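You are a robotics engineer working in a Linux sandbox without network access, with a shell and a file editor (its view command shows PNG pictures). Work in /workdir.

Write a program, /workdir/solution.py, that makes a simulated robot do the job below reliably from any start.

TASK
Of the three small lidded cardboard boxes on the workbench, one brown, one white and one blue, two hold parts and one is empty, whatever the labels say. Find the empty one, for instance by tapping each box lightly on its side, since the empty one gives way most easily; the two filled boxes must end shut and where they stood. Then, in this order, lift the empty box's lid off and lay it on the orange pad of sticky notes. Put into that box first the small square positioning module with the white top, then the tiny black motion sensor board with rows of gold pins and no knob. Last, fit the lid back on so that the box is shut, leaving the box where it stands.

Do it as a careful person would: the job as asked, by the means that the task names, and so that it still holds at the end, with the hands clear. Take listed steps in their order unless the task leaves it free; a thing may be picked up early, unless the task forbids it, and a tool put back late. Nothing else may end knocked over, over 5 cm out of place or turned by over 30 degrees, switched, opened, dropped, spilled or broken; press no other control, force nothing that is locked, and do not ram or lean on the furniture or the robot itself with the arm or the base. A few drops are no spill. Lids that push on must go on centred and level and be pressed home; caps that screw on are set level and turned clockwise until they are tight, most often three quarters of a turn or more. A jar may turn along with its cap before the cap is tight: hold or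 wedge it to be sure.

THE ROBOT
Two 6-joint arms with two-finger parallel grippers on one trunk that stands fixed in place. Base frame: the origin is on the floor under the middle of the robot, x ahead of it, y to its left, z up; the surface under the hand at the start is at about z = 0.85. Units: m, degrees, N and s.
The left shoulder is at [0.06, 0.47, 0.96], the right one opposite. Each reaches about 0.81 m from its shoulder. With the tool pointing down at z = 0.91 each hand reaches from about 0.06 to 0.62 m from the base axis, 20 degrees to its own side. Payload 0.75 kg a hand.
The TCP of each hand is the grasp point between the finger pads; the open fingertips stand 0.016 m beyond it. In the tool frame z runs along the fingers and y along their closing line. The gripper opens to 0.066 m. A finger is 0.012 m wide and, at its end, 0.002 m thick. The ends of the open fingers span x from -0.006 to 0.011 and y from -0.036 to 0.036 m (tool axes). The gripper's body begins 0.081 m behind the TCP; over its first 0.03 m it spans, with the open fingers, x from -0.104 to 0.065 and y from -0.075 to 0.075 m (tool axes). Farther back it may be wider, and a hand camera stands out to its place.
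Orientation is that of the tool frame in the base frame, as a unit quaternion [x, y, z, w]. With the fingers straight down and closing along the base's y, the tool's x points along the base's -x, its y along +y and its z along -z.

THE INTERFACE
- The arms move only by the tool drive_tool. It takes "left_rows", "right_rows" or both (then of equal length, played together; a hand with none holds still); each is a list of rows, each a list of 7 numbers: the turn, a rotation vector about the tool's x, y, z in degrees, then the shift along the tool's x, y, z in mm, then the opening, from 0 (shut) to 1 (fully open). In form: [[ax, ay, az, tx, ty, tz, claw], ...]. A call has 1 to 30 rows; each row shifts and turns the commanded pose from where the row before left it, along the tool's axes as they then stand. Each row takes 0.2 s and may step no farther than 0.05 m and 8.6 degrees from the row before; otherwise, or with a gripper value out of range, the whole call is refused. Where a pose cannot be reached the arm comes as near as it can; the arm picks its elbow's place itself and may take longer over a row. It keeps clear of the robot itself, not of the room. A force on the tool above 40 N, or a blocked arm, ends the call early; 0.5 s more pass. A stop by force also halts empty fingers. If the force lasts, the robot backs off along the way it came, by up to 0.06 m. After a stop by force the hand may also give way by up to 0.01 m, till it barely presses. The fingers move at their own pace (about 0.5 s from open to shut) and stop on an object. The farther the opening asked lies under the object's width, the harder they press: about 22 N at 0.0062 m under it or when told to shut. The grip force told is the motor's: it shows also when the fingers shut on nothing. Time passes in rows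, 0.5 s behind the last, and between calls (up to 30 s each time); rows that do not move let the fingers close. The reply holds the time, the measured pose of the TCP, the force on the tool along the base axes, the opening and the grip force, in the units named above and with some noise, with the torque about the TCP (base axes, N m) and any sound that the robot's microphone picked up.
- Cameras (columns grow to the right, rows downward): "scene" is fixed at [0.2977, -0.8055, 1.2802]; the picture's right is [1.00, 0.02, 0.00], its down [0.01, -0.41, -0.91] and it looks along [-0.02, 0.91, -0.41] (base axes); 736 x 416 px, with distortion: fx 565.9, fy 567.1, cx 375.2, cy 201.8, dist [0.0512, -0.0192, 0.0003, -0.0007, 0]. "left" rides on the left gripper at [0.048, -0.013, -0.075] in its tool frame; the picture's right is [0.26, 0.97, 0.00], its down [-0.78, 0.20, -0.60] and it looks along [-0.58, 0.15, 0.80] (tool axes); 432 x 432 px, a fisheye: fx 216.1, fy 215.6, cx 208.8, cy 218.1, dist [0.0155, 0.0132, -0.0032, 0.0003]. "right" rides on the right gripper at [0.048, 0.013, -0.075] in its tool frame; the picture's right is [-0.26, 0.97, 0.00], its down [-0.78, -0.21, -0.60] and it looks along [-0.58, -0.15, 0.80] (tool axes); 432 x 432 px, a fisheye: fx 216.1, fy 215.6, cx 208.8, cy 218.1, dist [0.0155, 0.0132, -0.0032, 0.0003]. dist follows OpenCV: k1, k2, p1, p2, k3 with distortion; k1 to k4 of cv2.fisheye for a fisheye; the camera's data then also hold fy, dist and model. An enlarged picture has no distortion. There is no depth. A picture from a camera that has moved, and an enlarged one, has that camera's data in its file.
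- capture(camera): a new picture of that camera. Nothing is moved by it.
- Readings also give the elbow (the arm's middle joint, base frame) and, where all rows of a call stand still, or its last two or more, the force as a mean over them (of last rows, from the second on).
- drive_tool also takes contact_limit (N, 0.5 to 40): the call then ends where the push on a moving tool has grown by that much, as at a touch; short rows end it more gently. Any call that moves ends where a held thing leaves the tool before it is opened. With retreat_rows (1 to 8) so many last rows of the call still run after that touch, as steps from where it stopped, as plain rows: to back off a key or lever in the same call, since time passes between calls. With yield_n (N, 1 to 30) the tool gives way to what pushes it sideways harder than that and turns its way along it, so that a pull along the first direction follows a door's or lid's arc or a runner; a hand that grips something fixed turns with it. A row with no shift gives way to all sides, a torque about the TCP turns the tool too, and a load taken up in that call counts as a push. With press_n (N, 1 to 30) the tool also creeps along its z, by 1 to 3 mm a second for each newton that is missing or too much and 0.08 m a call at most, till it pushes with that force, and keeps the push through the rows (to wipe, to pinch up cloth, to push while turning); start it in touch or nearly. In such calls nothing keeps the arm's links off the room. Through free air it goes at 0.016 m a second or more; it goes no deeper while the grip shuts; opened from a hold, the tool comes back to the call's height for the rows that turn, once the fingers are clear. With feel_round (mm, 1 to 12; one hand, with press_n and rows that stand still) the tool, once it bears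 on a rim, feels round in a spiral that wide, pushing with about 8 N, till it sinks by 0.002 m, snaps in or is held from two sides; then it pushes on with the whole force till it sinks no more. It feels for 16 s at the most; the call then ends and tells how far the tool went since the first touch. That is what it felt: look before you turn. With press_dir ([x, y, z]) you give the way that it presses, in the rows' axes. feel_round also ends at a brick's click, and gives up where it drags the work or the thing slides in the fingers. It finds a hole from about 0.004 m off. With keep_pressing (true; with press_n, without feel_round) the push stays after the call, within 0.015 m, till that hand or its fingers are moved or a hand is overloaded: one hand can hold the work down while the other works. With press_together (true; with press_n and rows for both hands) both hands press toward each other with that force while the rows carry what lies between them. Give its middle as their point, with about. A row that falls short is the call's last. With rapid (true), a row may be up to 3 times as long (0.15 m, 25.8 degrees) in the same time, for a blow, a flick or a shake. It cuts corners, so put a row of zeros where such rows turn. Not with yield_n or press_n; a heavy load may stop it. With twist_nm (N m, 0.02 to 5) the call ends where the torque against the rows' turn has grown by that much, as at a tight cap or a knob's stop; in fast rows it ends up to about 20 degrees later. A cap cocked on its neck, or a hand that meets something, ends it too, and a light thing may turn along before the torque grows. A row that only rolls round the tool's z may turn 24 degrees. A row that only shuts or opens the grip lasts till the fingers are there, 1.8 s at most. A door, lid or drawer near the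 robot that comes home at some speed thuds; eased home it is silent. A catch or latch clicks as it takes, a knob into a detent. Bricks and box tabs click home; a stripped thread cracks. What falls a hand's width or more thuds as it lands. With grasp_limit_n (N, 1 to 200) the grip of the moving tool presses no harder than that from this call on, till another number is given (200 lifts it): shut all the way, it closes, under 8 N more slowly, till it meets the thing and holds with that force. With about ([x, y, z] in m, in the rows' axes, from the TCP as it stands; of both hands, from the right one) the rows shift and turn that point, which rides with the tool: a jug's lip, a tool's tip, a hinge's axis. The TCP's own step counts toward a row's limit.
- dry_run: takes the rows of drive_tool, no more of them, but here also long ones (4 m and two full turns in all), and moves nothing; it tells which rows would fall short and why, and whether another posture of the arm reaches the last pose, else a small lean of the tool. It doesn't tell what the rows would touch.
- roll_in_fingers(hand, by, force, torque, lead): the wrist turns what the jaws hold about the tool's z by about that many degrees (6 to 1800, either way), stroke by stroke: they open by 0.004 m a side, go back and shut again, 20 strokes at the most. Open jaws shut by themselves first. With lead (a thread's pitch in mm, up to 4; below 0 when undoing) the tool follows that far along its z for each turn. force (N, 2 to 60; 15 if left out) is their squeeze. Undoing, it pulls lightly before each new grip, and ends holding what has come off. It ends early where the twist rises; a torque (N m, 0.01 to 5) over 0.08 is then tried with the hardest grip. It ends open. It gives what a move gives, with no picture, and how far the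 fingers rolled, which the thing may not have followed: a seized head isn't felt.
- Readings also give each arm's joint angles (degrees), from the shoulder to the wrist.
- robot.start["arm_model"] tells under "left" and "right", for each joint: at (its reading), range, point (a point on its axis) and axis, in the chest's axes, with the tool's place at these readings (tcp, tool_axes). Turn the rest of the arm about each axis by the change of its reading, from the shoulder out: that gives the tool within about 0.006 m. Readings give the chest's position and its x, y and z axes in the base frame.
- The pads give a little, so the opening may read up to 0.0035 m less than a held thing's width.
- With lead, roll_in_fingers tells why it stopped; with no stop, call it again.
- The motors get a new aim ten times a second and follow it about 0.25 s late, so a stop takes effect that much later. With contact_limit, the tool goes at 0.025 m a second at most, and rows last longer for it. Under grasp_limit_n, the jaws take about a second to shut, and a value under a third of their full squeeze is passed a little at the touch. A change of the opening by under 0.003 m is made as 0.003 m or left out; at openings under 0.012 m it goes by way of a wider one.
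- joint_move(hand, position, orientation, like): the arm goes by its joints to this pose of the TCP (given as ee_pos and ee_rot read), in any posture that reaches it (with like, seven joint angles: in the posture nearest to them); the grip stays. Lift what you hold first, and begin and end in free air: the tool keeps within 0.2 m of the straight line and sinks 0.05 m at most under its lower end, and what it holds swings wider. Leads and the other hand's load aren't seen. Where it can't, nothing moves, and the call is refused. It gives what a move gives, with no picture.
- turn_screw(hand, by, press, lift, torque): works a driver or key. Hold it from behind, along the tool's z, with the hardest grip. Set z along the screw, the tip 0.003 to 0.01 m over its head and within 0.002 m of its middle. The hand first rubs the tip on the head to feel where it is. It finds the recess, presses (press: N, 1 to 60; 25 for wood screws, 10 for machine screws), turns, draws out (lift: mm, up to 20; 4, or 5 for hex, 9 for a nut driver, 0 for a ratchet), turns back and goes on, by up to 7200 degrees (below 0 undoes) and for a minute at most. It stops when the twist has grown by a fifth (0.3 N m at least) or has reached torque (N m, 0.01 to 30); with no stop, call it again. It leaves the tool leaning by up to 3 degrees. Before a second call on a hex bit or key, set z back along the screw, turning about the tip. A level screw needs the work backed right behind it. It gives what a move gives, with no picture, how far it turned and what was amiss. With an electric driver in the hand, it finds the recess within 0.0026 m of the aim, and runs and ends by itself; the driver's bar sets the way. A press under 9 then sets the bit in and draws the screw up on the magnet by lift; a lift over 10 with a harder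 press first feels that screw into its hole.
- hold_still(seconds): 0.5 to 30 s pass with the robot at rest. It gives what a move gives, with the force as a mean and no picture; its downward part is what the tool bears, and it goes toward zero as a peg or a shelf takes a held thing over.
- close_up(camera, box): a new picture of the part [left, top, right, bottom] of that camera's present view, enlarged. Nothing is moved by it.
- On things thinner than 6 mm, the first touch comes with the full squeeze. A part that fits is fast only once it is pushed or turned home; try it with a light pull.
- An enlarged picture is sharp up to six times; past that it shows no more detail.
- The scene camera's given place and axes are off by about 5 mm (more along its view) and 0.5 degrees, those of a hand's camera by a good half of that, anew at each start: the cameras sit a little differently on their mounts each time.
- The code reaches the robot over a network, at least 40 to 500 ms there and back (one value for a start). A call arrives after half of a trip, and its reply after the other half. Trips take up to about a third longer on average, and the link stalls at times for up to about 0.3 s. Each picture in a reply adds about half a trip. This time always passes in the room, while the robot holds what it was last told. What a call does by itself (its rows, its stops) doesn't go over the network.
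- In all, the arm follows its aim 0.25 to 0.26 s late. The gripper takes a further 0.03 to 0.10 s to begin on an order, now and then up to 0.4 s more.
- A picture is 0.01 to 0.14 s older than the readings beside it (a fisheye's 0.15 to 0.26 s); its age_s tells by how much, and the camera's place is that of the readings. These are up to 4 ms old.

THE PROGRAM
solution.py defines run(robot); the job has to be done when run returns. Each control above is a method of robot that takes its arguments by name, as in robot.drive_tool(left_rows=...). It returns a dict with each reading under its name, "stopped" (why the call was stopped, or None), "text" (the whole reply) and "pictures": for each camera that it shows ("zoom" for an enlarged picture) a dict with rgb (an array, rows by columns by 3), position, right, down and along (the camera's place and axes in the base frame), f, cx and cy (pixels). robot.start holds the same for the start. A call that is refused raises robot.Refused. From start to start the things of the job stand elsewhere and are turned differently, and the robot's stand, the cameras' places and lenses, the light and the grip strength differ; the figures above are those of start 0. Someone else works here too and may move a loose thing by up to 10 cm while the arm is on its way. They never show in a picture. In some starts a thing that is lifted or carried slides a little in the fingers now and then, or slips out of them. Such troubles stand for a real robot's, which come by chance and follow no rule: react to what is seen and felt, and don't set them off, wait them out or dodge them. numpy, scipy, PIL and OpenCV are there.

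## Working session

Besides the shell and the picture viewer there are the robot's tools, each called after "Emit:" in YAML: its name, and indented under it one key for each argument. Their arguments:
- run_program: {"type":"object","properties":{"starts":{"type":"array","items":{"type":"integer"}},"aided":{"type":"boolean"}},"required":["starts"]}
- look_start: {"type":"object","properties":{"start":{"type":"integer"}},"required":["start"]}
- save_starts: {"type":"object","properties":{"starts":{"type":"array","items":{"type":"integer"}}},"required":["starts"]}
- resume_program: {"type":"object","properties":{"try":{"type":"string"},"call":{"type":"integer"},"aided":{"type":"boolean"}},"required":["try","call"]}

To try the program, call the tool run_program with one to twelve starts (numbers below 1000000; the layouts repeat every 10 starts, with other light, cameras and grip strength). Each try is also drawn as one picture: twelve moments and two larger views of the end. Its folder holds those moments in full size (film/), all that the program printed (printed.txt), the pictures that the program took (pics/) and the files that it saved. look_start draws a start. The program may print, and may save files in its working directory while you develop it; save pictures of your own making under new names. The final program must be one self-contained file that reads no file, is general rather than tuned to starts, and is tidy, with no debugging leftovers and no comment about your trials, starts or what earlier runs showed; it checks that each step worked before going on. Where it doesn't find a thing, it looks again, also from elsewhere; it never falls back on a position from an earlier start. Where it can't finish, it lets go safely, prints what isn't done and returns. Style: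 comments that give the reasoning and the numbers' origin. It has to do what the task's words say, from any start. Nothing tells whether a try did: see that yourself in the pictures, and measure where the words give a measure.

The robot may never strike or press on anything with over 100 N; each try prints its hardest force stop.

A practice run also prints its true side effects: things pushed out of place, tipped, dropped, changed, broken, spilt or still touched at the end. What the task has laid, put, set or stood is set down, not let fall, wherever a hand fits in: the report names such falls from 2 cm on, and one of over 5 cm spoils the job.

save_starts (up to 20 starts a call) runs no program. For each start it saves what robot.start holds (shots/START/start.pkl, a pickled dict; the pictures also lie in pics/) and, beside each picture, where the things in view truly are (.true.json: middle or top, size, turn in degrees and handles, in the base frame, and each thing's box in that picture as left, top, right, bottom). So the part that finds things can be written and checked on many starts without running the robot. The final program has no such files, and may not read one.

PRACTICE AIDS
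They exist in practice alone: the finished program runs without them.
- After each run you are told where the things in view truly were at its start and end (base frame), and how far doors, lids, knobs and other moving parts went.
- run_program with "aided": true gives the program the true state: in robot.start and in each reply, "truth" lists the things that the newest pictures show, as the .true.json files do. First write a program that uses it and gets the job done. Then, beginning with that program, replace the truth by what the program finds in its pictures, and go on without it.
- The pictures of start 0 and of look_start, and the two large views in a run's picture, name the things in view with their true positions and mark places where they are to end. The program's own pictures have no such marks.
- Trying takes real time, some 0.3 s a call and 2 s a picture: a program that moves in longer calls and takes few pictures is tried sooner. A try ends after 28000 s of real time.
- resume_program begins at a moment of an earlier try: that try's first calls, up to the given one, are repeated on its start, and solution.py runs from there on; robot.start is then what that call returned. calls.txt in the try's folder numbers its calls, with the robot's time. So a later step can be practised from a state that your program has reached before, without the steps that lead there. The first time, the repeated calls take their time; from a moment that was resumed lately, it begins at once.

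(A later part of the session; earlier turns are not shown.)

```bash
cd /workdir/dev && sed -n 1,420p ../solution.py
```

```text
"""Packs a positioning module and a motion sensor board into the empty one of three lidded boxes.

The boxes weigh a few grams, and the arms' force readings hold newtons of friction, so a tap tells nothing.
Instead a lid is lifted and the box is looked into: a filled box is shut again, the empty one's lid goes on
the pad. Then the two parts go in, one at each end, and the lid is fitted back on.

Everything is found with the hand cameras, by fitting its known outline to enlarged pictures. The arms'
readings are some degrees off, so each thing is measured anew just before it is touched, and the lids and
the pad, which lie level at known heights, keep each arm's frame true. Every step ends with a look at its
result. After a slip, a miss or a thing that was moved, the step begins again with a search.
"""

from itertools import product

import cv2
import numpy as np
from scipy.ndimage import gaussian_filter1d, map_coordinates
from scipy.optimize import least_squares
from scipy.spatial.transform import Rotation

MM = 0.001
DEG = np.pi / 180
UP = np.array([0.0, 0.0, 1.0])

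# The things of the job: length, width and height. A thing's pose is that of the middle of its top.
BENCH = 0.85
BOX = np.array([70, 44, 21.5]) * MM
LID = np.array([74, 48, 8]) * MM
LABEL = np.array([54, 30, 0]) * MM
PAD = np.array([76, 76, 10]) * MM
MODULE = np.array([22, 22, 6]) * MM
MODULE_TOP = np.array([17.6, 17.6, 0]) * MM
MODULE_SHIELD = np.array([17.2, 14.7, 0]) * MM
SENSOR = np.array([23.5, 18, 13]) * MM
SENSOR_BOARD = np.array([22, 18, 1.2]) * MM
CARD = 1.5 * MM                     # thickness of the boxes' walls and floors
SHUT_TOP = BENCH + BOX[2] + CARD    # top of a lid that is fully on

CARRY = SHUT_TOP + 22 * MM          # of the fingertips: a load clears the boxes, and has not far to fall
LOOK = 28 * MM                      # how far over a grasp the hand takes its last look
HOVER = 14 * MM                     # and where it lines up, with the fingertips still over the thing
RELEASE = 4.5 * MM                  # how much the fingers open inside the box; 3 mm is the least they do


class Trouble(Exception):
    """A step did not work out; the message says what was seen or felt."""


# ---------------------------------------------------------------- geometry

def turn(vector):
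    return Rotation.from_rotvec(vector).as_matrix()


def turn_vector(matrix):
    return Rotation.from_matrix(matrix).as_rotvec()


def unit(v):
    return v / np.linalg.norm(v, axis=-1, keepdims=True)


def apart(a, b):
    """Level distance between two points."""
    return np.hypot(a[0] - b[0], a[1] - b[1])


class Pose:
    """A place p and axes R. Calling it maps points from these axes to the outer ones."""

    def __init__(self, p=(0, 0, 0), R=np.eye(3)):
        self.p, self.R = np.array(p, float), np.array(R, float)

    def __call__(self, points):
        return np.asarray(points) @ self.R.T + self.p

    def __matmul__(self, other):
        return Pose(self(other.p), self.R @ other.R)

    def inverse(self):
        return Pose(-self.R.T @ self.p, self.R.T)

    def moved(self, twist):
        """Shifted by twist[:3] and turned on the spot by the rotation vector twist[3:]."""
        return Pose(self.p + twist[:3], turn(twist[3:]) @ self.R)

    def to(self, other):
        """The twist that moves this pose to the other."""
        return np.r_[other.p - self.p, turn_vector(other.R @ self.R.T)]

    def raised(self, height):
        return Pose(self.p + UP * height, self.R)

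    def level_with(self, z):
        return self.raised(z - self.p[2])

    def spun(self, angle):
        return Pose(self.p, self.R @ turn(UP * angle))

    def spun_toward(self, other, period=np.pi):
        """Of the poses that look alike on a symmetric thing, the one turned most like the other."""
        return self.spun(np.round((self.inverse() @ other).yaw / period) * period)

    @property
    def yaw(self):
        return np.arctan2(self.R[1, 0], self.R[0, 0])

    @property
    def tilt(self):
        return np.arccos(min(1.0, abs(self.R[2, 2])))

    @property
    def bank(self):
        """The sine of the slope along its y, which for a hand is the closing line."""
        return abs(self.R[2, 1])


def flat(point, yaw, z=None):
    return Pose((point[0], point[1], point[2] if z is None else z), turn(UP * yaw))


def hand(point, heading, lean=0.0):
    """Fingers down at a point, the tool's x (the camera's side) toward the heading, and the
    wrist leaning that way about the closing line."""
    return Pose(point, turn(UP * heading) @ turn([0, lean, 0]) @ np.diag([1, -1, -1]))


def corners(size, z=0.0):
    return np.array([[1, 1, 0], [-1, 1, 0], [-1, -1, 0], [1, -1, 0]]) * size / 2 + UP * z


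def block(size):
    return np.r_[corners(size), corners(size, -size[2])]


def footprint(pose, size):
    """Points all over the bench under a thing."""
    grid = np.stack(np.meshgrid(*[np.linspace(-0.5, 0.5, 7)] * 2, 0), -1).reshape(-1, 3)
    return flat(pose.p, pose.yaw, BENCH)(grid * size)


def sides(size, z=0.0):
    return np.stack([corners(size, z), np.roll(corners(size, z), -1, 0)], 1)


# ---------------------------------------------------------------- measuring in pictures

class View:
    """A picture with the pose of its camera."""

    def __init__(self, picture, pose):
        self.rgb = picture["rgb"].astype(np.float32)
        self.pose = pose
        self.f = np.array([picture["f"], picture.get("fy", picture["f"])])
        self.c = np.array([picture["cx"], picture["cy"]])
        self.dist = np.array(picture["dist"]) if picture.get("model") == "fisheye" else None
        self.hidden = np.zeros(self.rgb.shape[:2], np.uint8)
        if self.dist is not None:       # a fisheye's picture is black from about 1.1 rad off its axis
            self.hidden = cv2.circle(self.hidden + 1, self.c.astype(int).tolist(), int(1.1 * self.f[0]), 0, -1)

    def project(self, points):
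        q = (np.asarray(points) - self.pose.p) @ self.pose.R
        if self.dist is None:
            return q[..., :2] / np.maximum(q[..., 2:], MM) * self.f + self.c
        r = np.hypot(q[..., :1], q[..., 1:2]) + 1e-12
        angle = np.arctan2(r, q[..., 2:])
        return q[..., :2] / r * angle * np.polyval(np.r_[self.dist[::-1], 1], angle ** 2) * self.f + self.c

    def pixel_size(self, point):
        """What a pixel covers across the line of sight. A flat picture is stretched toward its edges."""
        sight = point - self.pose.p
        stretch = max(0.2, unit(sight) @ self.pose.R[:, 2]) ** -1.5 if self.dist is None else 1
        return np.linalg.norm(sight) / self.f[0] / stretch

    def sample(self, uv, image=None):
        image = self.rgb if image is None else image
        grid = uv.reshape(-1, uv.shape[-2], 2).astype(np.float32)
        values = cv2.remap(image, grid, None, cv2.INTER_LINEAR, borderMode=cv2.BORDER_REPLICATE)
        return values.reshape(uv.shape[:-1] + image.shape[2:])

    def hide(self, points):
        """Marks the outline of a convex body, a finger or what it holds, as not to be looked at."""
        hull = cv2.convexHull(np.clip(self.project(points), -9999, 9999).astype(np.int32))
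        cv2.fillConvexPoly(self.hidden, hull, 1)
        cv2.polylines(self.hidden, [hull], True, 1, 7)

    def shows(self, uv):
        inside = (uv > 2).all(-1) & (uv < np.array(self.hidden.shape[::-1]) - 3).all(-1)
        index = np.where(inside[..., None], uv, 0).round().astype(int)
        return inside & (self.hidden[index[..., 1], index[..., 0]] == 0)


class Plan:
    """A view redrawn as seen squarely from above the x-y plane of a pose, columns along its x."""

    def __init__(self, view, pose, half, pitch):
        across, down = (np.arange(-n, n + 1) * pitch for n in np.round(np.ones(2) * half / pitch))
        self.local = np.stack(np.meshgrid(across, down), -1)
        self.points = pose.p + self.local @ pose.R[:, :2].T
        uv = view.project(self.points)
        blur = max(0.1, 0.4 * pitch / view.pixel_size(pose.p))    # so that no detail falls between samples
        self.rgb, self.shown = view.sample(uv, cv2.GaussianBlur(view.rgb, (0, 0), blur)), view.shows(uv)


def onto_height(eye, point, height):
    """Where the line of sight through a point is at a given height."""
    return eye + (point - eye) * (height - eye[2]) / (point[2] - eye[2])


def peaks(score, spacing, count):
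    """The highest places of a map, at least `spacing` pixels apart, as (value, (row, column))."""
    score = np.array(score, np.float32)
    for _ in range(count):
        _, value, _, (column, row) = cv2.minMaxLoc(score)
        yield value, (row, column)
        cv2.circle(score, (column, row), int(spacing), 0, -1)


def find_rectangles(view, centre, radius, size, pitch, slope=(0, 0, 0), count=1):
    """The best places for a rectangle within a radius of a point and at its height, as (score from
    0 to 1, pose). The slope is a rotation vector in the rectangle's axes.

    A side scores by how steadily the colour steps across it, however faint the step, since brown
    card and orange paper differ little from the wood. All four sides have to score, which the
    wood's grain, running one way only, does not."""
    length, width = size[:2] / pitch
    found = []
    for yaw in np.arange(0, 360 if any(slope) else 90 if length == width else 180, 5) * DEG:
        plane = flat(centre, yaw) @ Pose(R=turn(slope))
        plan = Plan(view, plane, radius + size[:2] / 2 + 3 * pitch, pitch)
        rgb, shown = cv2.GaussianBlur(plan.rgb, (0, 0), 0.8), cv2.erode(plan.shown.astype(np.float32), np.ones((5, 5)))
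        score = np.linalg.norm(plan.local, axis=2) < radius
        for axis, across, along in ((1, length, width), (0, width, length)):
            step = np.gradient(rgb, axis=axis)
            # Steps well over the picture's grain, some 3 grey levels, all count alike.
            step *= (shown / (np.linalg.norm(step, axis=2) + 3))[..., None]
            line = np.roll((int(0.45 * along) * 2 + 1, 1), axis).tolist()
            side = np.linalg.norm(cv2.blur(step, line), axis=2) / np.maximum(cv2.blur(shown, line), 0.5)
            score = score * np.roll(side, round(across / 2), axis) * np.roll(side, -round(across / 2), axis)
        found += [(value ** 0.25, Pose(onto_height(view.pose.p, plan.points[index], centre[2]), plane.R))
                  for value, index in peaks(score, width, count)]
    best = []
    for score, pose in sorted(found, key=lambda entry: -entry[0]):
        if all(apart(pose.p, other.p) > size[1] for _, other in best):
            best.append((score, pose))
    return best[:count]


def trace_edges(view, edges, reach, pixel):
    """Looks for parallel edges within reach of where they are expected, all shifted alike so that
    none is taken for its neighbour. Returns points on them, for each the normal of the plane through
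    the camera in which it was found, and the strength of the step there (0 where none was found)."""
    count, along = 24, edges[:, 1:] - edges[:, :1]
    points = edges[:, :1] + along * np.linspace(0.07, 0.93, count)[:, None]
    across = unit(np.cross(along, points - view.pose.p))
    shown = view.shows(view.project(points))

    # The colour's slope across the edges, in steps of half a pixel.
    half = max(3, int(np.ceil(2 * reach / pixel)))
    steps = np.arange(-half - 8, half + 9) * pixel / 2
    line = points[:, :, None] + across[:, :, None] * steps[:, None]
    profile = sum(view.sample(view.project(line + k * pixel * unit(along)[:, None])) for k in (-1.2, 0, 1.2)) / 3
    slope = 2 * gaussian_filter1d(profile, 1.8, axis=2, order=1)
    slope *= (view.shows(view.project(line)) & shown[..., None])[..., None]

    # The straight line along which the colour steps most, with a slight liking for the nearer.
    ends = np.arange(-half, half + 1, 1 + half // 12)
    first, last = (grid.ravel() for grid in np.meshgrid(ends, ends))
    index = np.rint(np.linspace(first, last, count, axis=1)).astype(int) + half + 8
    step = slope[:, np.arange(count), index].sum(2) / np.maximum(shown.sum(1), 6)[:, None, None]
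    best = (np.sqrt(np.linalg.norm(step, axis=2)).sum(0) * (1 - 0.08 * (first ** 2 + last ** 2) / half ** 2)).argmax()

    # At each point, the peak of that same step, from a parabola through three samples.
    nearby = slope[:, np.arange(count)[:, None], index[best][:, None] + np.arange(-4, 5)]
    response = np.einsum("epsc,ec->eps", nearby, unit(step[:, best] + 1e-6))
    peak = response[..., 1:-1].argmax(2) + 1
    a, b, c = (np.take_along_axis(response, peak[..., None] + k, 2)[..., 0] for k in (-1, 0, 1))
    offset = steps[index[best]] + (peak - 4 + np.clip((a - c) / (2 * (a - 2 * b + c) - 1e-6), -1, 1)) * pixel / 2
    normal = unit(np.cross(along, points + across * offset[..., None] - view.pose.p))
    return points[shown], normal[shown], np.where((b > 1.5) & (b >= a) & (b >= c), b, 0)[shown]


def fit_outline(views, outline, pose, doubt=(10 * MM, 6 * DEG, 6 * DEG), reach=3 * MM):
    """Fits a body's edges to views from one place, starting from a pose that is right to about `reach`.

    outline(eye, pixel size, last stage) gives the edges that show, in groups of parallel ones; doubt
    tells how far the pose may be off in place, tilt and spin. Returns the pose and its quality: the
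    share of the edges that was found within a pixel of it, less a little for what they are off."""
    start, doubt, eye = pose, np.repeat(doubt, (3, 2, 1)), views[0].pose.p
    pixel = np.mean([view.pixel_size(pose.p) for view in views])
    for reach in (reach, reach, 0.4 * reach, 0, 0):
        groups = outline(pose.inverse()(eye), pixel, not reach)
        groups = groups if reach else [[edge] for group in groups for edge in group]
        traced = [trace_edges(view, pose(np.array(group)), reach, pixel) for view in views for group in groups]
        points, normal, strength = (np.concatenate(part) for part in zip(*traced))
        if (strength > 0).sum() < 20:
            return pose, 0.0
        points, normal = pose.inverse()(points), normal / pixel
        for spread in (8, 4, 2, 1, 0.7, 0.5, 0.5):      # in pixels; points far beyond it hardly count
            error = ((pose(points) - eye) * normal).sum(1)
            slopes = np.c_[normal, np.cross(pose(points) - pose.p, normal)].T
            weighted = slopes * np.minimum(strength / 8, 1) / (1 + (error / spread) ** 2)
            pose = pose.moved(-np.linalg.solve(weighted @ slopes.T + np.diag(doubt ** -2),
                                               weighted @ error + start.to(pose) / doubt ** 2))
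    return pose, float(((abs(error) < 1) * (strength > 0) * (1 - 0.3 * error ** 2)).mean())


OUTWARD = np.array([[0, 1, 0], [-1, 0, 0], [0, -1, 0], [1, 0, 0]])     # of the four sides()


def block_outline(size, inner=None, merged=False):
    """The edges of a block's top, and of a rectangle on it. The foot of a side face, blurred by its
    shadow, serves only to tell the top edge from it; under three pixels apart the two count as one.
    Where the sides are `merged` with the top, being as bright, only their feet show."""
    def outline(eye, pixel, last):
        groups = []
        for k, (top, foot) in enumerate(zip(sides(size), sides(size, -size[2]))):
            height = size[2] * OUTWARD[k] @ unit(eye - top.mean(0)) / pixel
            if height > 0 and merged:
                group = [foot]
            elif 0 < height < 3:
                group = [(top + foot) / 2]
            else:
                group = [top] if height <= 0 or last else [top, foot]
            groups.append(group + ([] if inner is None else [sides(inner)[k]]))
        return groups
    return outline


# ---------------------------------------------------------------- the arms

FULL_OPENING = 66 * MM
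PINCH = np.array([2.8, 0, 16]) * MM     # midway between the ends of the fingertips, in the tool frame
BODY = np.array([[x, y, -81] for x in (-104, 65) for y in (-75, 75)]) * MM - PINCH      # the gripper's front corners
WRIST = np.array([0, 0, -0.2])          # where the wrist's axes meet, from the arm's model
REACH = 0.58                            # of the wrist from the shoulder; at 0.606 the elbow is straight,
                                        # and near that its friction reads as a force that stops the arm
MOUNT = Pose(np.array([48.2, 12.8, -74.8]) * MM,        # the right camera; the left one is its mirror image
             np.array([[-0.2560, 0.9667, 0.0], [-0.7759, -0.2056, -0.5964], [-0.5766, -0.1525, 0.8027]]).T)


def finger(width, side, length):
    """Corners of a finger from the pinch: four at its 10 by 2 mm end, four `length` behind them."""
    end = np.array([[5, -0.1, 0], [-4.9, -0.1, 0], [-4.9, 2, 0], [5, 2, 0]]) * MM + [0, width / 2, 0]
    taper = np.array([[0.203, 0.096, -1], [-0.351, 0.096, -1], [-0.351, 0.426, -1], [0.203, 0.426, -1]])
    return np.r_[end, end + taper * length] * [1, side, 1]


def fingers(width):
    """Points along the edges of both fingers, up to over a box's height even where the hand is tipped."""
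    return np.concatenate([finger(width, side, length * MM) for side in (-1, 1) for length in range(5, 41, 5)])


class Arm:
    """One arm with its camera. All its poses are those of the pinch, in a frame that is kept level
    and at the right height by what the camera sees, since the readings are degrees off."""

    JOINTS = [0, 1, 3, 4, 5, 6]         # the readings' third joint does not exist on this arm
    NOTABLE = np.array([0.02, 0.03, 0.03, 0.15, 0.15, 0.2]) * DEG       # turns that move the tool about 0.3 mm

    def __init__(self, robot, side):
        self.robot, self.side, self.sign = robot, side, 1 if side == "left" else -1
        model, chest = robot.start["arm_model"][side], np.array(robot.start["chest position"])
        self.model_angles = np.radians(model["at"])[self.JOINTS]
        self.model_points = np.array(model["point"])[self.JOINTS] + chest
        self.model_axes = unit(np.array(model["axis"])[self.JOINTS])
        self.model_tcp = np.array(model["tcp"]) + chest
        self.shoulder = self.model_points[1]
        mirror = np.diag([1, -self.sign, 1])
        self.mount = Pose(mirror @ MOUNT.p, Rotation.from_matrix(mirror @ MOUNT.R * [-self.sign, 1, 1]).as_matrix())
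        self.camera = Pose(-PINCH) @ self.mount
        self.lens = robot.start["pictures"][side]
        self.level, self.roll, self.rise = np.eye(3), 0.0, 0.0
        self.learnt = np.zeros((2, 6))
        self.opening, self.load, self.ready = 1.0, None, False
        self.take(robot.start)
        self.aim, self.home = None, hand([0.28, 0.45 * self.sign, 1.07], np.pi)

    def take(self, reply):
        self.reply = reply
        self.read = Pose(reply[self.side + "_ee_pos"], Rotation.from_quat(reply[self.side + "_ee_rot"]).as_matrix())
        self.joints = np.radians(reply[self.side + "_joint angles"])[self.JOINTS]
        self.width = reply[self.side + "_grip_width"]

    def plane(self, point):
        """Axes that turn with the first joint, as do the errors of the joints after it."""
        return turn(UP * np.arctan2(*(point - self.shoulder)[1::-1]))

    def corrected(self, read):
        plane = self.plane(read.p)
        return Pose(read.p + UP * self.rise, plane @ self.level @ plane.T @ read.R).spun(self.roll) @ Pose(PINCH)

    def as_read(self, pose):
        tool = (pose @ Pose(-PINCH)).spun(-self.roll)
        plane = self.plane(tool.p)
        return Pose(tool.p - UP * self.rise, plane @ self.level.T @ plane.T @ tool.R)

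    @property
    def pose(self):
        return self.corrected(self.read)

    # -- reach

    def stretch(self, read):
        return np.linalg.norm(read(WRIST) - self.shoulder)

    def angles(self, read):
        """The tool's swing from upright (in the axes of its heading), that heading and the last
        joint's roll. The heading counts on from 'away from the shoulder', which the roll cannot pass."""
        axis = np.cross(read.R[:, 2], UP)
        swing = axis / np.sinc(np.arcsin(min(1.0, np.linalg.norm(axis))) / np.pi)
        away = np.arctan2(*(read(WRIST) - self.shoulder)[1::-1])
        roll = (Pose(R=turn(-swing) @ read.R).yaw - away) % (2 * np.pi) - np.pi
        heading = away + np.pi + roll
        return swing @ turn(UP * heading), heading, roll

    def reaches(self, *poses, spare=0.0):
        """The roll keeps 15 degrees from its stop, and half a degree more for each millimetre to spare."""
        return all(0.2 + spare < self.stretch(read) < REACH - spare
                   and abs(self.angles(read)[2]) < (160 - 0.5 * spare / MM) * DEG for read in map(self.as_read, poses))
```

```bash
cd /workdir/dev && sed -n 420,830p ../solution.py
```

```text
                   and abs(self.angles(read)[2]) < (160 - 0.5 * spare / MM) * DEG for read in map(self.as_read, poses))

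    def leaning(self, pose, spare=0.0):
        """The pose, tipped toward the shoulder as far as needed to be in reach."""
        axis = unit(np.cross(UP, self.shoulder - pose.p))
        for angle in np.arange(0, 41, 2) * DEG:
            tipped = pose.moved(np.r_[0, 0, 0, axis * angle])
            if self.stretch(self.as_read(tipped)) < REACH - spare:
                break
        return tipped

    # -- moving

    def jacobian(self, joints):
        chain, points, axes = Pose(), [], []
        for point, axis, angle in zip(self.model_points, self.model_axes, joints - self.model_angles):
            points.append(chain(point))
            axes.append(chain.R @ axis)
            chain = chain @ Pose(point, turn(axis * angle)) @ Pose(-point)
        return np.c_[np.cross(axes, chain(self.model_tcp) - points), axes].T

    def lag(self, read):
        """How far each joint trails its command: by its sag under the arm's weight, and by its friction
        in the way it turns. Both grow as the arm stretches out; what is typical is refined on the way."""
        out = apart(read(WRIST), self.shoulder) - 0.45
        return self.learnt + DEG * np.array([[0, -1.27 - 3.1 * out, -0.3, 0, 0, 0],
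                                             [0.16, 1.05 + 1.3 * out, 0.36, 0.22, 0.07, 0.17]])

    def between(self, first, last, step):
        """Readings on the straight way, each at most `step` and 7 degrees on from the one before."""
        (swing, heading, _), (last_swing, last_heading, _) = self.angles(first), self.angles(last)
        angle = np.linalg.norm(last_swing - swing) + abs(last_heading - heading)
        count = int(max(1, np.ceil(np.linalg.norm(last.p - first.p) / step), np.ceil(angle / (7 * DEG))))
        ends = (first.p, last.p), (swing, last_swing), (heading, last_heading)
        stages = (np.linspace(a, b, count + 1)[1:] for a, b in ends)
        return [Pose(p, turn(UP * h) @ turn(s) @ hand(p, 0).R) for p, s, h in zip(*stages)]

    def send(self, aims, **options):
        """Drives through commanded poses, a row for each. Returns why it was stopped, if it was."""
        for k in range(0, len(aims), 30):
            rows = []
            for aim in aims[k:k + 30]:
                step = self.aim.inverse() @ aim
                rows.append(np.r_[turn_vector(step.R) / DEG, step.p / MM, self.opening].tolist())
                self.aim = aim
            self.take(self.robot.drive_tool(**{self.side + "_rows": rows}, **options))
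            if self.reply["stopped"]:
                self.aim = self.read
                raise Trouble(f"the {self.side} arm was stopped: {self.reply['stopped']}")

    def wait(self):
        """Waits till arm and fingers are at rest. Both may go on for millimetres after a call, and a
        picture is a quarter of a second older than the readings."""
        for _ in range(8):
            read, width = self.read, self.width
            self.send([self.aim])
            if np.linalg.norm(self.read.p - read.p) < 0.4 * MM and abs(self.width - width) < 0.6 * MM:
                break

    def command(self, aim):
        """Goes to a pose in free air. Unlike the rows, this names the commanded pose outright, so that
        it is known exactly from then on; after a stop it is known only to about a centimetre."""
        self.take(self.robot.joint_move(hand=self.side, position=aim.p.tolist(),
                                        orientation=Rotation.from_matrix(aim.R).as_quat().tolist(),
                                        like=self.reply[self.side + "_joint angles"]))
        self.aim = aim

    def move(self, *targets, step=25 * MM, touching=False):
        """Moves through the targets on straight lines.

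        A joint's lag is up to a centimetre at the tool. So each joint's command leads by its lag,
        and is eased back to the middle of its friction at the end, lest the joint creep on."""
        way, farthest = [self.read], max(REACH, self.stretch(self.read))
        for target in targets:
            way += self.between(way[-1], self.as_read(target), step)
            farthest = max(farthest, self.stretch(way[-1]))
        way[1:-1] = [self.as_read(self.leaning(self.corrected(read), REACH - farthest - 2 * MM)) for read in way[1:-1]]
        joints, run, aims = self.joints, np.zeros(6), [self.aim]
        for here, there in zip(way, way[1:]):
            change = np.linalg.solve(self.jacobian(joints), here.to(there))
            joints = joints + change
            run = np.where(run * change > 0, run, 0) + change       # since the joint last turned back
            turning = np.sign(run) * (abs(run) > self.NOTABLE)
            sag, friction = self.lag(there)
            for goal in (here, there) if here is way[0] else (there,):
                aims += self.between(aims[-1], goal.moved(self.jacobian(joints) @ (sag + turning * friction)), 0.045)
        pushed = aims[-1]
        self.send(aims[1:] + [pushed] * 5 + self.between(pushed, way[-1].moved(self.jacobian(joints) @ sag), 0.045))
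        self.wait()
        if not touching:
            trailing = np.linalg.solve(self.jacobian(self.joints), self.read.to(pushed))
            surprise = np.clip(trailing - sag - turning * friction, -0.5 * DEG, 0.5 * DEG)
            self.learnt = np.clip(self.learnt + surprise * [0.3 * abs(turning), 0.2 * turning], -0.5 * DEG, 0.5 * DEG)
        return self.read.to(way[-1])

    def settle(self, target, tolerance=1.2 * MM, early=0.0):
        """Moves to the target and corrects what is left, as long as that is over the tolerance. In the
        end it is content to have come to rest `early`, so much above it."""
        for tries_left in range(5)[::-1]:
            miss = self.move(target, step=10 * MM)
            off = max(np.hypot(*miss[:2]), miss[2], -miss[2] - early * (tries_left < 3))
            if off < tolerance and np.linalg.norm(miss[3:]) < 1.5 * DEG:
                return
            if off > tolerance + (3 + 1.5 * tries_left) * MM:       # more than friction: something is in the way
                raise Trouble(f"the {self.side} hand stays {off / MM:.0f} mm off its aim")

    def grip(self, width, force=200):
        self.opening = min(1.0, width / FULL_OPENING)
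        self.send([self.aim] * 3, grasp_limit_n=force)
        self.wait()

    # -- seeing

    def view(self, picture):
        view = View(picture, self.pose @ self.camera)
        for side in (-1, 1):
            view.hide(self.pose(finger(self.width, side, 0.05)))
        if self.load is not None:
            view.hide(self.pose(self.load))
        return view

    def wide_view(self):
        return self.view(self.robot.capture(camera=self.side)["pictures"][self.side])

    def close_view(self, points, margin):
        """An enlarged picture that holds the points with a margin. The enlargement covers the
        asked box after undistortion, so that box is solved for."""
        q = (self.pose @ self.camera).inverse()(points)
        depth = np.maximum(q[:, 2:], 0.02)
        wanted = np.r_[((q[:, :2] - margin) / depth).min(0), ((q[:, :2] + margin) / depth).max(0)]
        lens = View(self.lens, Pose())
        matrix = np.r_[np.c_[np.diag(lens.f), lens.c], [[0, 0, 1]]]

        def window(box):
            border = np.stack(np.meshgrid(np.linspace(box[0], box[2], 3), np.linspace(box[1], box[3], 3)), -1)
            rays = cv2.fisheye.undistortPoints(border.reshape(-1, 1, 2), matrix, lens.dist)[:, 0]
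            return np.r_[rays.min(0), rays.max(0)]

        middle = lens.project(np.r_[(wanted[:2] + wanted[2:]) / 2, 1])
        box = least_squares(lambda b: window(b) - wanted, np.r_[middle - 10, middle + 10]).x
        limit = np.array(lens.hidden.shape[::-1])
        low = np.clip(np.rint(box[:2]), 0, limit - 8)
        box = [int(b) for b in np.r_[low, np.clip(np.rint(box[2:]), low + 8, limit)]]
        return self.view(self.robot.close_up(camera=self.side, box=box)["pictures"]["zoom"])

    def calibrate_camera(self):
        """Finds where the camera sits on the hand, to millimetres unknown, from how it sees the
        ends of the open fingers against the bright bench. Returns whether it did."""
        views, edges, rays = [], [], []
        shifts = np.stack(np.meshgrid(*[np.arange(-150, 151, 3)] * 2), -1).reshape(-1, 1, 2)
        for side in (-1, 1):
            view = self.close_view(self.pose(finger(self.width, side, 12 * MM)), 9 * MM)
            view.pose, view.hidden[:] = self.camera, 0
            outline = finger(self.width, side, 15 * MM)[[[7, 3], [0, 1], [1, 5]]]
            # First the shift in the picture that makes the outline dark inside and bright outside.
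            uv = view.project(np.linspace(outline[:, 0], outline[:, 1], 22, axis=1)[:, 1:-1])
            outward = unit(np.gradient(uv, axis=1))[..., ::-1] * [-side, side]
            grey = np.log(cv2.GaussianBlur(view.rgb.mean(2), (0, 0), 2) + 20)
            outside, inside = (view.sample(shifts + (uv + k * outward).reshape(-1, 2), grey) for k in (6, -6))
            shift = shifts[np.minimum(outside - inside, 0.7).mean(1).argmax(), 0]
            tip = outline[1].mean(0)
            ray = view.pose.R @ unit(np.r_[(view.project(tip) + shift - view.c) / view.f, 1])
            views.append(view)
            edges.extend(outline[:, None])
            rays.append((np.eye(3) - np.outer(ray, ray), tip))
        # The camera is where the lines of sight to the two tips meet; the edges then refine that.
        eye = np.linalg.solve(sum(across for across, _ in rays), sum(across @ tip for across, tip in rays))
        doubt = 5 * MM, 0.1 * DEG, 0.1 * DEG
        seen, quality = fit_outline(views, lambda *_: edges, Pose(self.camera.p - eye), doubt, 1.5 * MM)
        if quality < 0.7 or np.linalg.norm(seen.p) > 15 * MM:
            return False
        self.camera = seen.inverse() @ self.camera
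        return True

    def set_level(self, top, height):
        """Corrects the frame by a face that is known to be level and at this height, as it was just
        fitted. Returns the face's pose in the corrected frame."""
        seen = self.pose.inverse() @ top
        self.level = turn(np.cross(top.R[:, 2], UP) @ self.plane(self.read.p)) @ self.level
        top = self.pose @ seen
        self.rise += height - top.p[2]
        return flat(top.p, top.yaw, height)

    def set_roll(self, top, top_before, hand_before):
        """Corrects the hand's roll by a level face that was just seen from two places: with a false
        roll, it seems to have moved across the line between them. Returns the face's pose."""
        seen = self.pose.inverse() @ top
        lever = ((top_before.p - hand_before.p) - (top.p - self.pose.p)) * [1, 1, 0]
        self.roll += np.cross(lever, top_before.p - top.p)[2] / (lever @ lever)
        return self.set_level(self.pose @ seen, top.p[2])


# ---------------------------------------------------------------- the things

def colours(view, pose, outer, inner=(0, 0)):
    """The colours seen on a face, within one centred rectangle and outside another (in mm)."""
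    plan = Plan(view, pose, np.array(outer) * MM / 2, 0.5 * MM)
    return plan.rgb[plan.shown & (abs(plan.local) >= np.array(inner) * MM / 2).any(-1)] + 1


def detail(plan):
    """Where a plan at half a millimetre a pixel shows edges sharper than those of shadows."""
    tone = np.log(cv2.GaussianBlur(plan.rgb, (0, 0), 1) + 20)
    return plan.shown & (np.linalg.norm(np.gradient(tone, axis=(0, 1)), axis=0).max(2) > 0.1)


def under(view, height):
    """The middle of the patch of bench that a wide view is searched in."""
    return flat(view.pose.p + 0.05 * view.pose.R[:, 2], 0, height).p


class Thing:
    """Something of the job, and where it was last seen."""

    period = np.pi      # it looks the same when turned by this much
    headings = 0, np.pi     # of a hand that takes it
    enough = 0.82       # the share of its edges that has to be found; a chance fit finds three sides at most

    def __init__(self, name, rest=None):
        self.name = name
        self.rest = rest        # the height of its top, while it is known to lie level there
        self.pose, self.lost = None, True
        self.seen_from = None   # the arm that last saw it, with its pose and its frame's corrections
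        self.upset = False      # whether something went wrong with it, so that it may lie any way up

    def place(self, pose):
        self.pose, self.lost = pose.spun_toward(self.pose or pose, self.period), False

    @property
    def span(self):
        """How far the fingers open for it. On a slope they keep closer, or the lower one would meet the bench."""
        return self.width + 2 * self.gap * (1 - self.pose.bank)

    def guesses(self, view):
        """Points in a wide view that are worth a closer look. Clutter scores up to 0.8, the thing more."""
        heights = [self.rest] if self.rest else BENCH + self.size[2] + np.array([0, 8, 16]) * MM
        found = [entry for height in heights
                 for entry in find_rectangles(view, under(view, height), 0.2, self.size, 2 * MM, count=4)]
        return [pose.p for score, pose in sorted(found, key=lambda entry: -entry[0]) if score > 0.65]

    def stances(self, expected):
        """How much higher than expected it may lie, and at what slope. A search forgives about 4 mm."""
        return [(lift * MM, (0, 0, 0)) for lift in (0, -4, 4)]

    def starts(self, view, expected, radius):
        """Poses to fit from. Edges lie as little as a card's thickness apart and may be taken for
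        each other, so what the search finds is also tried that far to each side."""
        yield expected
        for lift, slope in self.stances(expected):
            point = onto_height(view.pose.p, expected.p, expected.p[2] + lift)
            found = find_rectangles(view, point, radius, self.face, self.face[1] / 50, slope)[0][1]
            yield from (found @ Pose(CARD * way) for way in np.r_[[0 * UP], OUTWARD])

    def see(self, view, expected, radius, held=False):
        """Its pose, if a close view shows it within the radius of where it is expected. In the fingers
        a poorer fit will do, since nothing else can be there."""
        best, best_merit = None, 0
        for start in self.starts(view, expected, radius):
            pose, quality = self.fit(view, start)
            # The readings are up to 6 degrees and a centimetre off; a thing at rest cannot seem farther off.
            likely = not self.rest or (pose.tilt < 8 * DEG and abs(pose.p[2] - self.rest) < 16 * MM)
            # Where a side is hidden, an outline of the wrong scale fits as well, at another height.
            merit = quality - 0.01 * min(10, abs(pose.p[2] - expected.p[2]) / MM)
            if quality > self.enough - 0.15 * held and merit > best_merit and likely and self.confirm(view, pose):
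                best, best_merit = pose, merit
                if quality > 0.96:
                    break
        return best

    def confirm(self, view, pose):
        return True


class Pad(Thing):
    size, face, period, lid_rise, enough = PAD, PAD, np.pi / 2, LID[2], 0.88

    def fit(self, view, start):
        return fit_outline([view], block_outline(PAD), start)

    def confirm(self, view, pose):
        """Whether the face is plain and not bluish. No more can be asked of its orange: with its sheen, a
        cold camera leaves red hardly over blue."""
        red, _, blue = np.median(colours(view, pose, (70, 70)), 0)
        return red > 0.9 * blue and detail(Plan(view, pose, 35 * MM, 0.5 * MM)).mean() < 0.01


class Box(Thing):
    """An open box, known by its rim."""

    size, face, lid_rise = BOX, BOX - 2 * CARD, CARD

    def __init__(self, colour):
        super().__init__(colour + " box", BENCH + BOX[2])
        self.lid = Lid(colour, self)
        self.empty = None       # not known until it has been opened
        self.stood, self.fittings = None, 0     # where it has to end, and how often its lid was tried on
        self.filling, self.taken_end = np.array([0.0, 1.0]), 0      # as last told by contents()

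    @property
    def enough(self):
        """Seen at a slant by a soft lens, the two edges of one side's rim merge. A search asks for more,
        since a perforated board of the box's size shows up to 83 % of its edges."""
        return 0.9 if self.lost else 0.72

    def fit(self, view, start):
        # It stands level; that is leant on, since a rim with a hidden end hardly tells its tilt.
        return fit_outline([view], block_outline(BOX, self.face), start, (10 * MM, 1.5 * DEG, 6 * DEG), 2 * MM)

    def shift(self):
        """How far the farthest of its corners is from where it stood."""
        stood = (self.stood or self.pose).spun_toward(self.pose)
        return max(map(apart, self.pose(corners(BOX)), stood(corners(BOX))))

    def lookout(self, arm, pose):
        """Where a hand that is turned like this pose has the box midway between its fingers and the
        picture's edge."""
        pose = Pose(self.pose.p, pose.R).level_with(CARRY + 5 * MM)
        for _ in range(3):      # the lean changes what is in view, and that the place and so the lean
            leaning = arm.leaning(pose)
            eye = (leaning @ arm.camera).p
            # The picture ends 20 degrees ahead of the tool's z; a held part juts 12 mm out of the fingers.
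            limits = eye + leaning.R @ [np.tan(20 * DEG), 0, 1], leaning(np.array([12, 0, 2]) * MM)
            pose.p += self.pose.p - np.mean([onto_height(eye, point, self.pose.p[2]) for point in limits], 0)
        return arm.leaning(pose)

    def contents(self, view):
        """The shares of the floor that show sharp detail, which bare card does not have, and that are
        very dark; and the end of the box (1 or -1) where most of the detail is."""
        plan = Plan(view, self.pose.raised(CARD - BOX[2]), BOX[:2] / 2 - 2 * CARD, 0.5 * MM)
        eye = self.pose.inverse()(view.pose.p)
        at_rim = eye[:2] + (plan.local - eye[:2]) * eye[2] / (eye[2] + BOX[2] - CARD)
        seen = plan.shown & (abs(at_rim) < BOX[:2] / 2 - 2.5 * CARD).all(-1)
        if seen.mean() < 0.5:
            raise Trouble(f"too little of the {self.name}'s floor shows")
        sharp, grey = seen & detail(plan), plan.rgb.mean(2)
        dark = seen & (grey < 0.4 * np.percentile(grey[seen], 70))
        return np.array([sharp.sum(), dark.sum()]) / seen.sum(), np.sign(plan.local[sharp, 0].sum())


class Lid(Thing):
    size, face, width, squeeze, gap = LID, LID, LID[1], 6, 9 * MM       # 6 N holds it and does not dent card
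    pinch, play = -6.5 * MM * UP, MM     # a box's wall that is caught with it adds 1.5 mm to the grip
    enough = 0.7        # one side of the white lid may not stand out from its box

    # Limits on the log of the card's red over blue. That is taken against the label, so the light's
    # colour drops out: blue card gives about -0.9, brown 0.6.
    TINTS = {"blue": (-np.inf, -0.3), "white": (-0.3, 0.25), "brown": (0.25, np.inf)}

    def __init__(self, colour, box):
        super().__init__(colour + " lid", SHUT_TOP)
        self.colour, self.box = colour, box

    def place(self, pose):
        super().place(pose)
        if self.rest == SHUT_TOP:
            self.box.place(self.pose.raised(-CARD))

    def stances(self, expected):
        """A lid that slipped may lie on anything, or lean on a box by its end or by its side. Once it
        is found, it most likely keeps its slope."""
        if self.rest or not self.lost:
            level, slope = super().stances(expected), turn_vector(flat(expected.p, expected.yaw).R.T @ expected.R)
            return [(lift, slope) for lift, _ in level if expected.tilt > 4 * DEG] + level
        slopes = np.array([[0, 18, 0], [14, 0, 0], [28, 0, 0]]) * DEG
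        return ([(lift * MM, (0, 0, 0)) for lift in (0, -8, 8, -15, 15)] +
                [(lift * MM, slope) for lift in (0, 8) for slope in slopes])

    def fit(self, view, start):
        if self.colour != "white":
            return fit_outline([view], block_outline(LID, LABEL), start)
        return max((fit_outline([view], block_outline(LID, merged=merged), start) for merged in (False, True)),
                   key=lambda fit: fit[1])

    def confirm(self, view, pose):
        """Whether it has a plain white label with a line of print, and card of this lid's colour all round.
        An outline that takes the label's edges for the lid's is too small, and seems to lie in the bench."""
        areas = ((24, 5),), ((50, 26), (99, 13)), ((69, 43), (58, 34))
        ink, paper, card = (colours(view, pose, *area) for area in areas)
        if min(len(ink), len(paper), len(card)) < 100 or pose(block(LID))[:, 2].min() < BENCH - 10 * MM:
            return False
        white = np.median(paper, 0)
        red, _, blue = np.log(card / white).T
        low, high = self.TINTS[self.colour]
        plain = np.percentile(paper.min(1), 20) > max(110, 0.75 * white.min())      # a label is some 200 levels bright
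        printed = np.percentile(ink.mean(1), 5) < 0.8 * white.mean()
        return plain and printed and ((low < red - blue) & (red - blue < high)).mean() > 0.8

    def lookouts(self, arm, pose, target):
        """Where the hand can look at a lid's place from: so far to one side that a held lid does not
        hide it. The camera is off centre, so that is farther on the one side."""
        height = max(pose.p[2] + 30 * MM, CARRY) + 60 * MM * pose.bank
        return [(pose @ Pose(np.array([-42, side * arm.sign, 0]) * MM)).level_with(height) for side in (60, -68)]

    def spots(self, arm, grip, target):
        """The hand's poses that put it on a box or the pad, each with its cost. A filled box is to be
        left as it was, so its lid goes back the same way round."""
        for spin in np.arange(0, 2 * np.pi, target.period) if self.box.empty or target is not self.box else [0]:
            yield 0, target.pose.raised(target.lid_rise).spun(spin) @ grip.inverse()


class Part(Thing):
    squeeze, gap, play = 10, 7 * MM, 7 * MM

    def guesses(self, view):
        """Points where something about 2 cm wide differs from its ground: first of all by being
        greyer than the wood; with less weight by being brighter or darker, as on a mat or a lid."""
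        pitch = 1.5 * MM
        plan = Plan(view, flat(under(view, BENCH + 6 * MM), 0), 0.2, pitch)
        tone = np.log(plan.rgb + 20)
        orange, bright = tone[..., 0] - tone[..., 2], tone.mean(2)
        disc = cv2.getStructuringElement(cv2.MORPH_ELLIPSE, (23, 23))     # 35 mm: just too wide for a part
```

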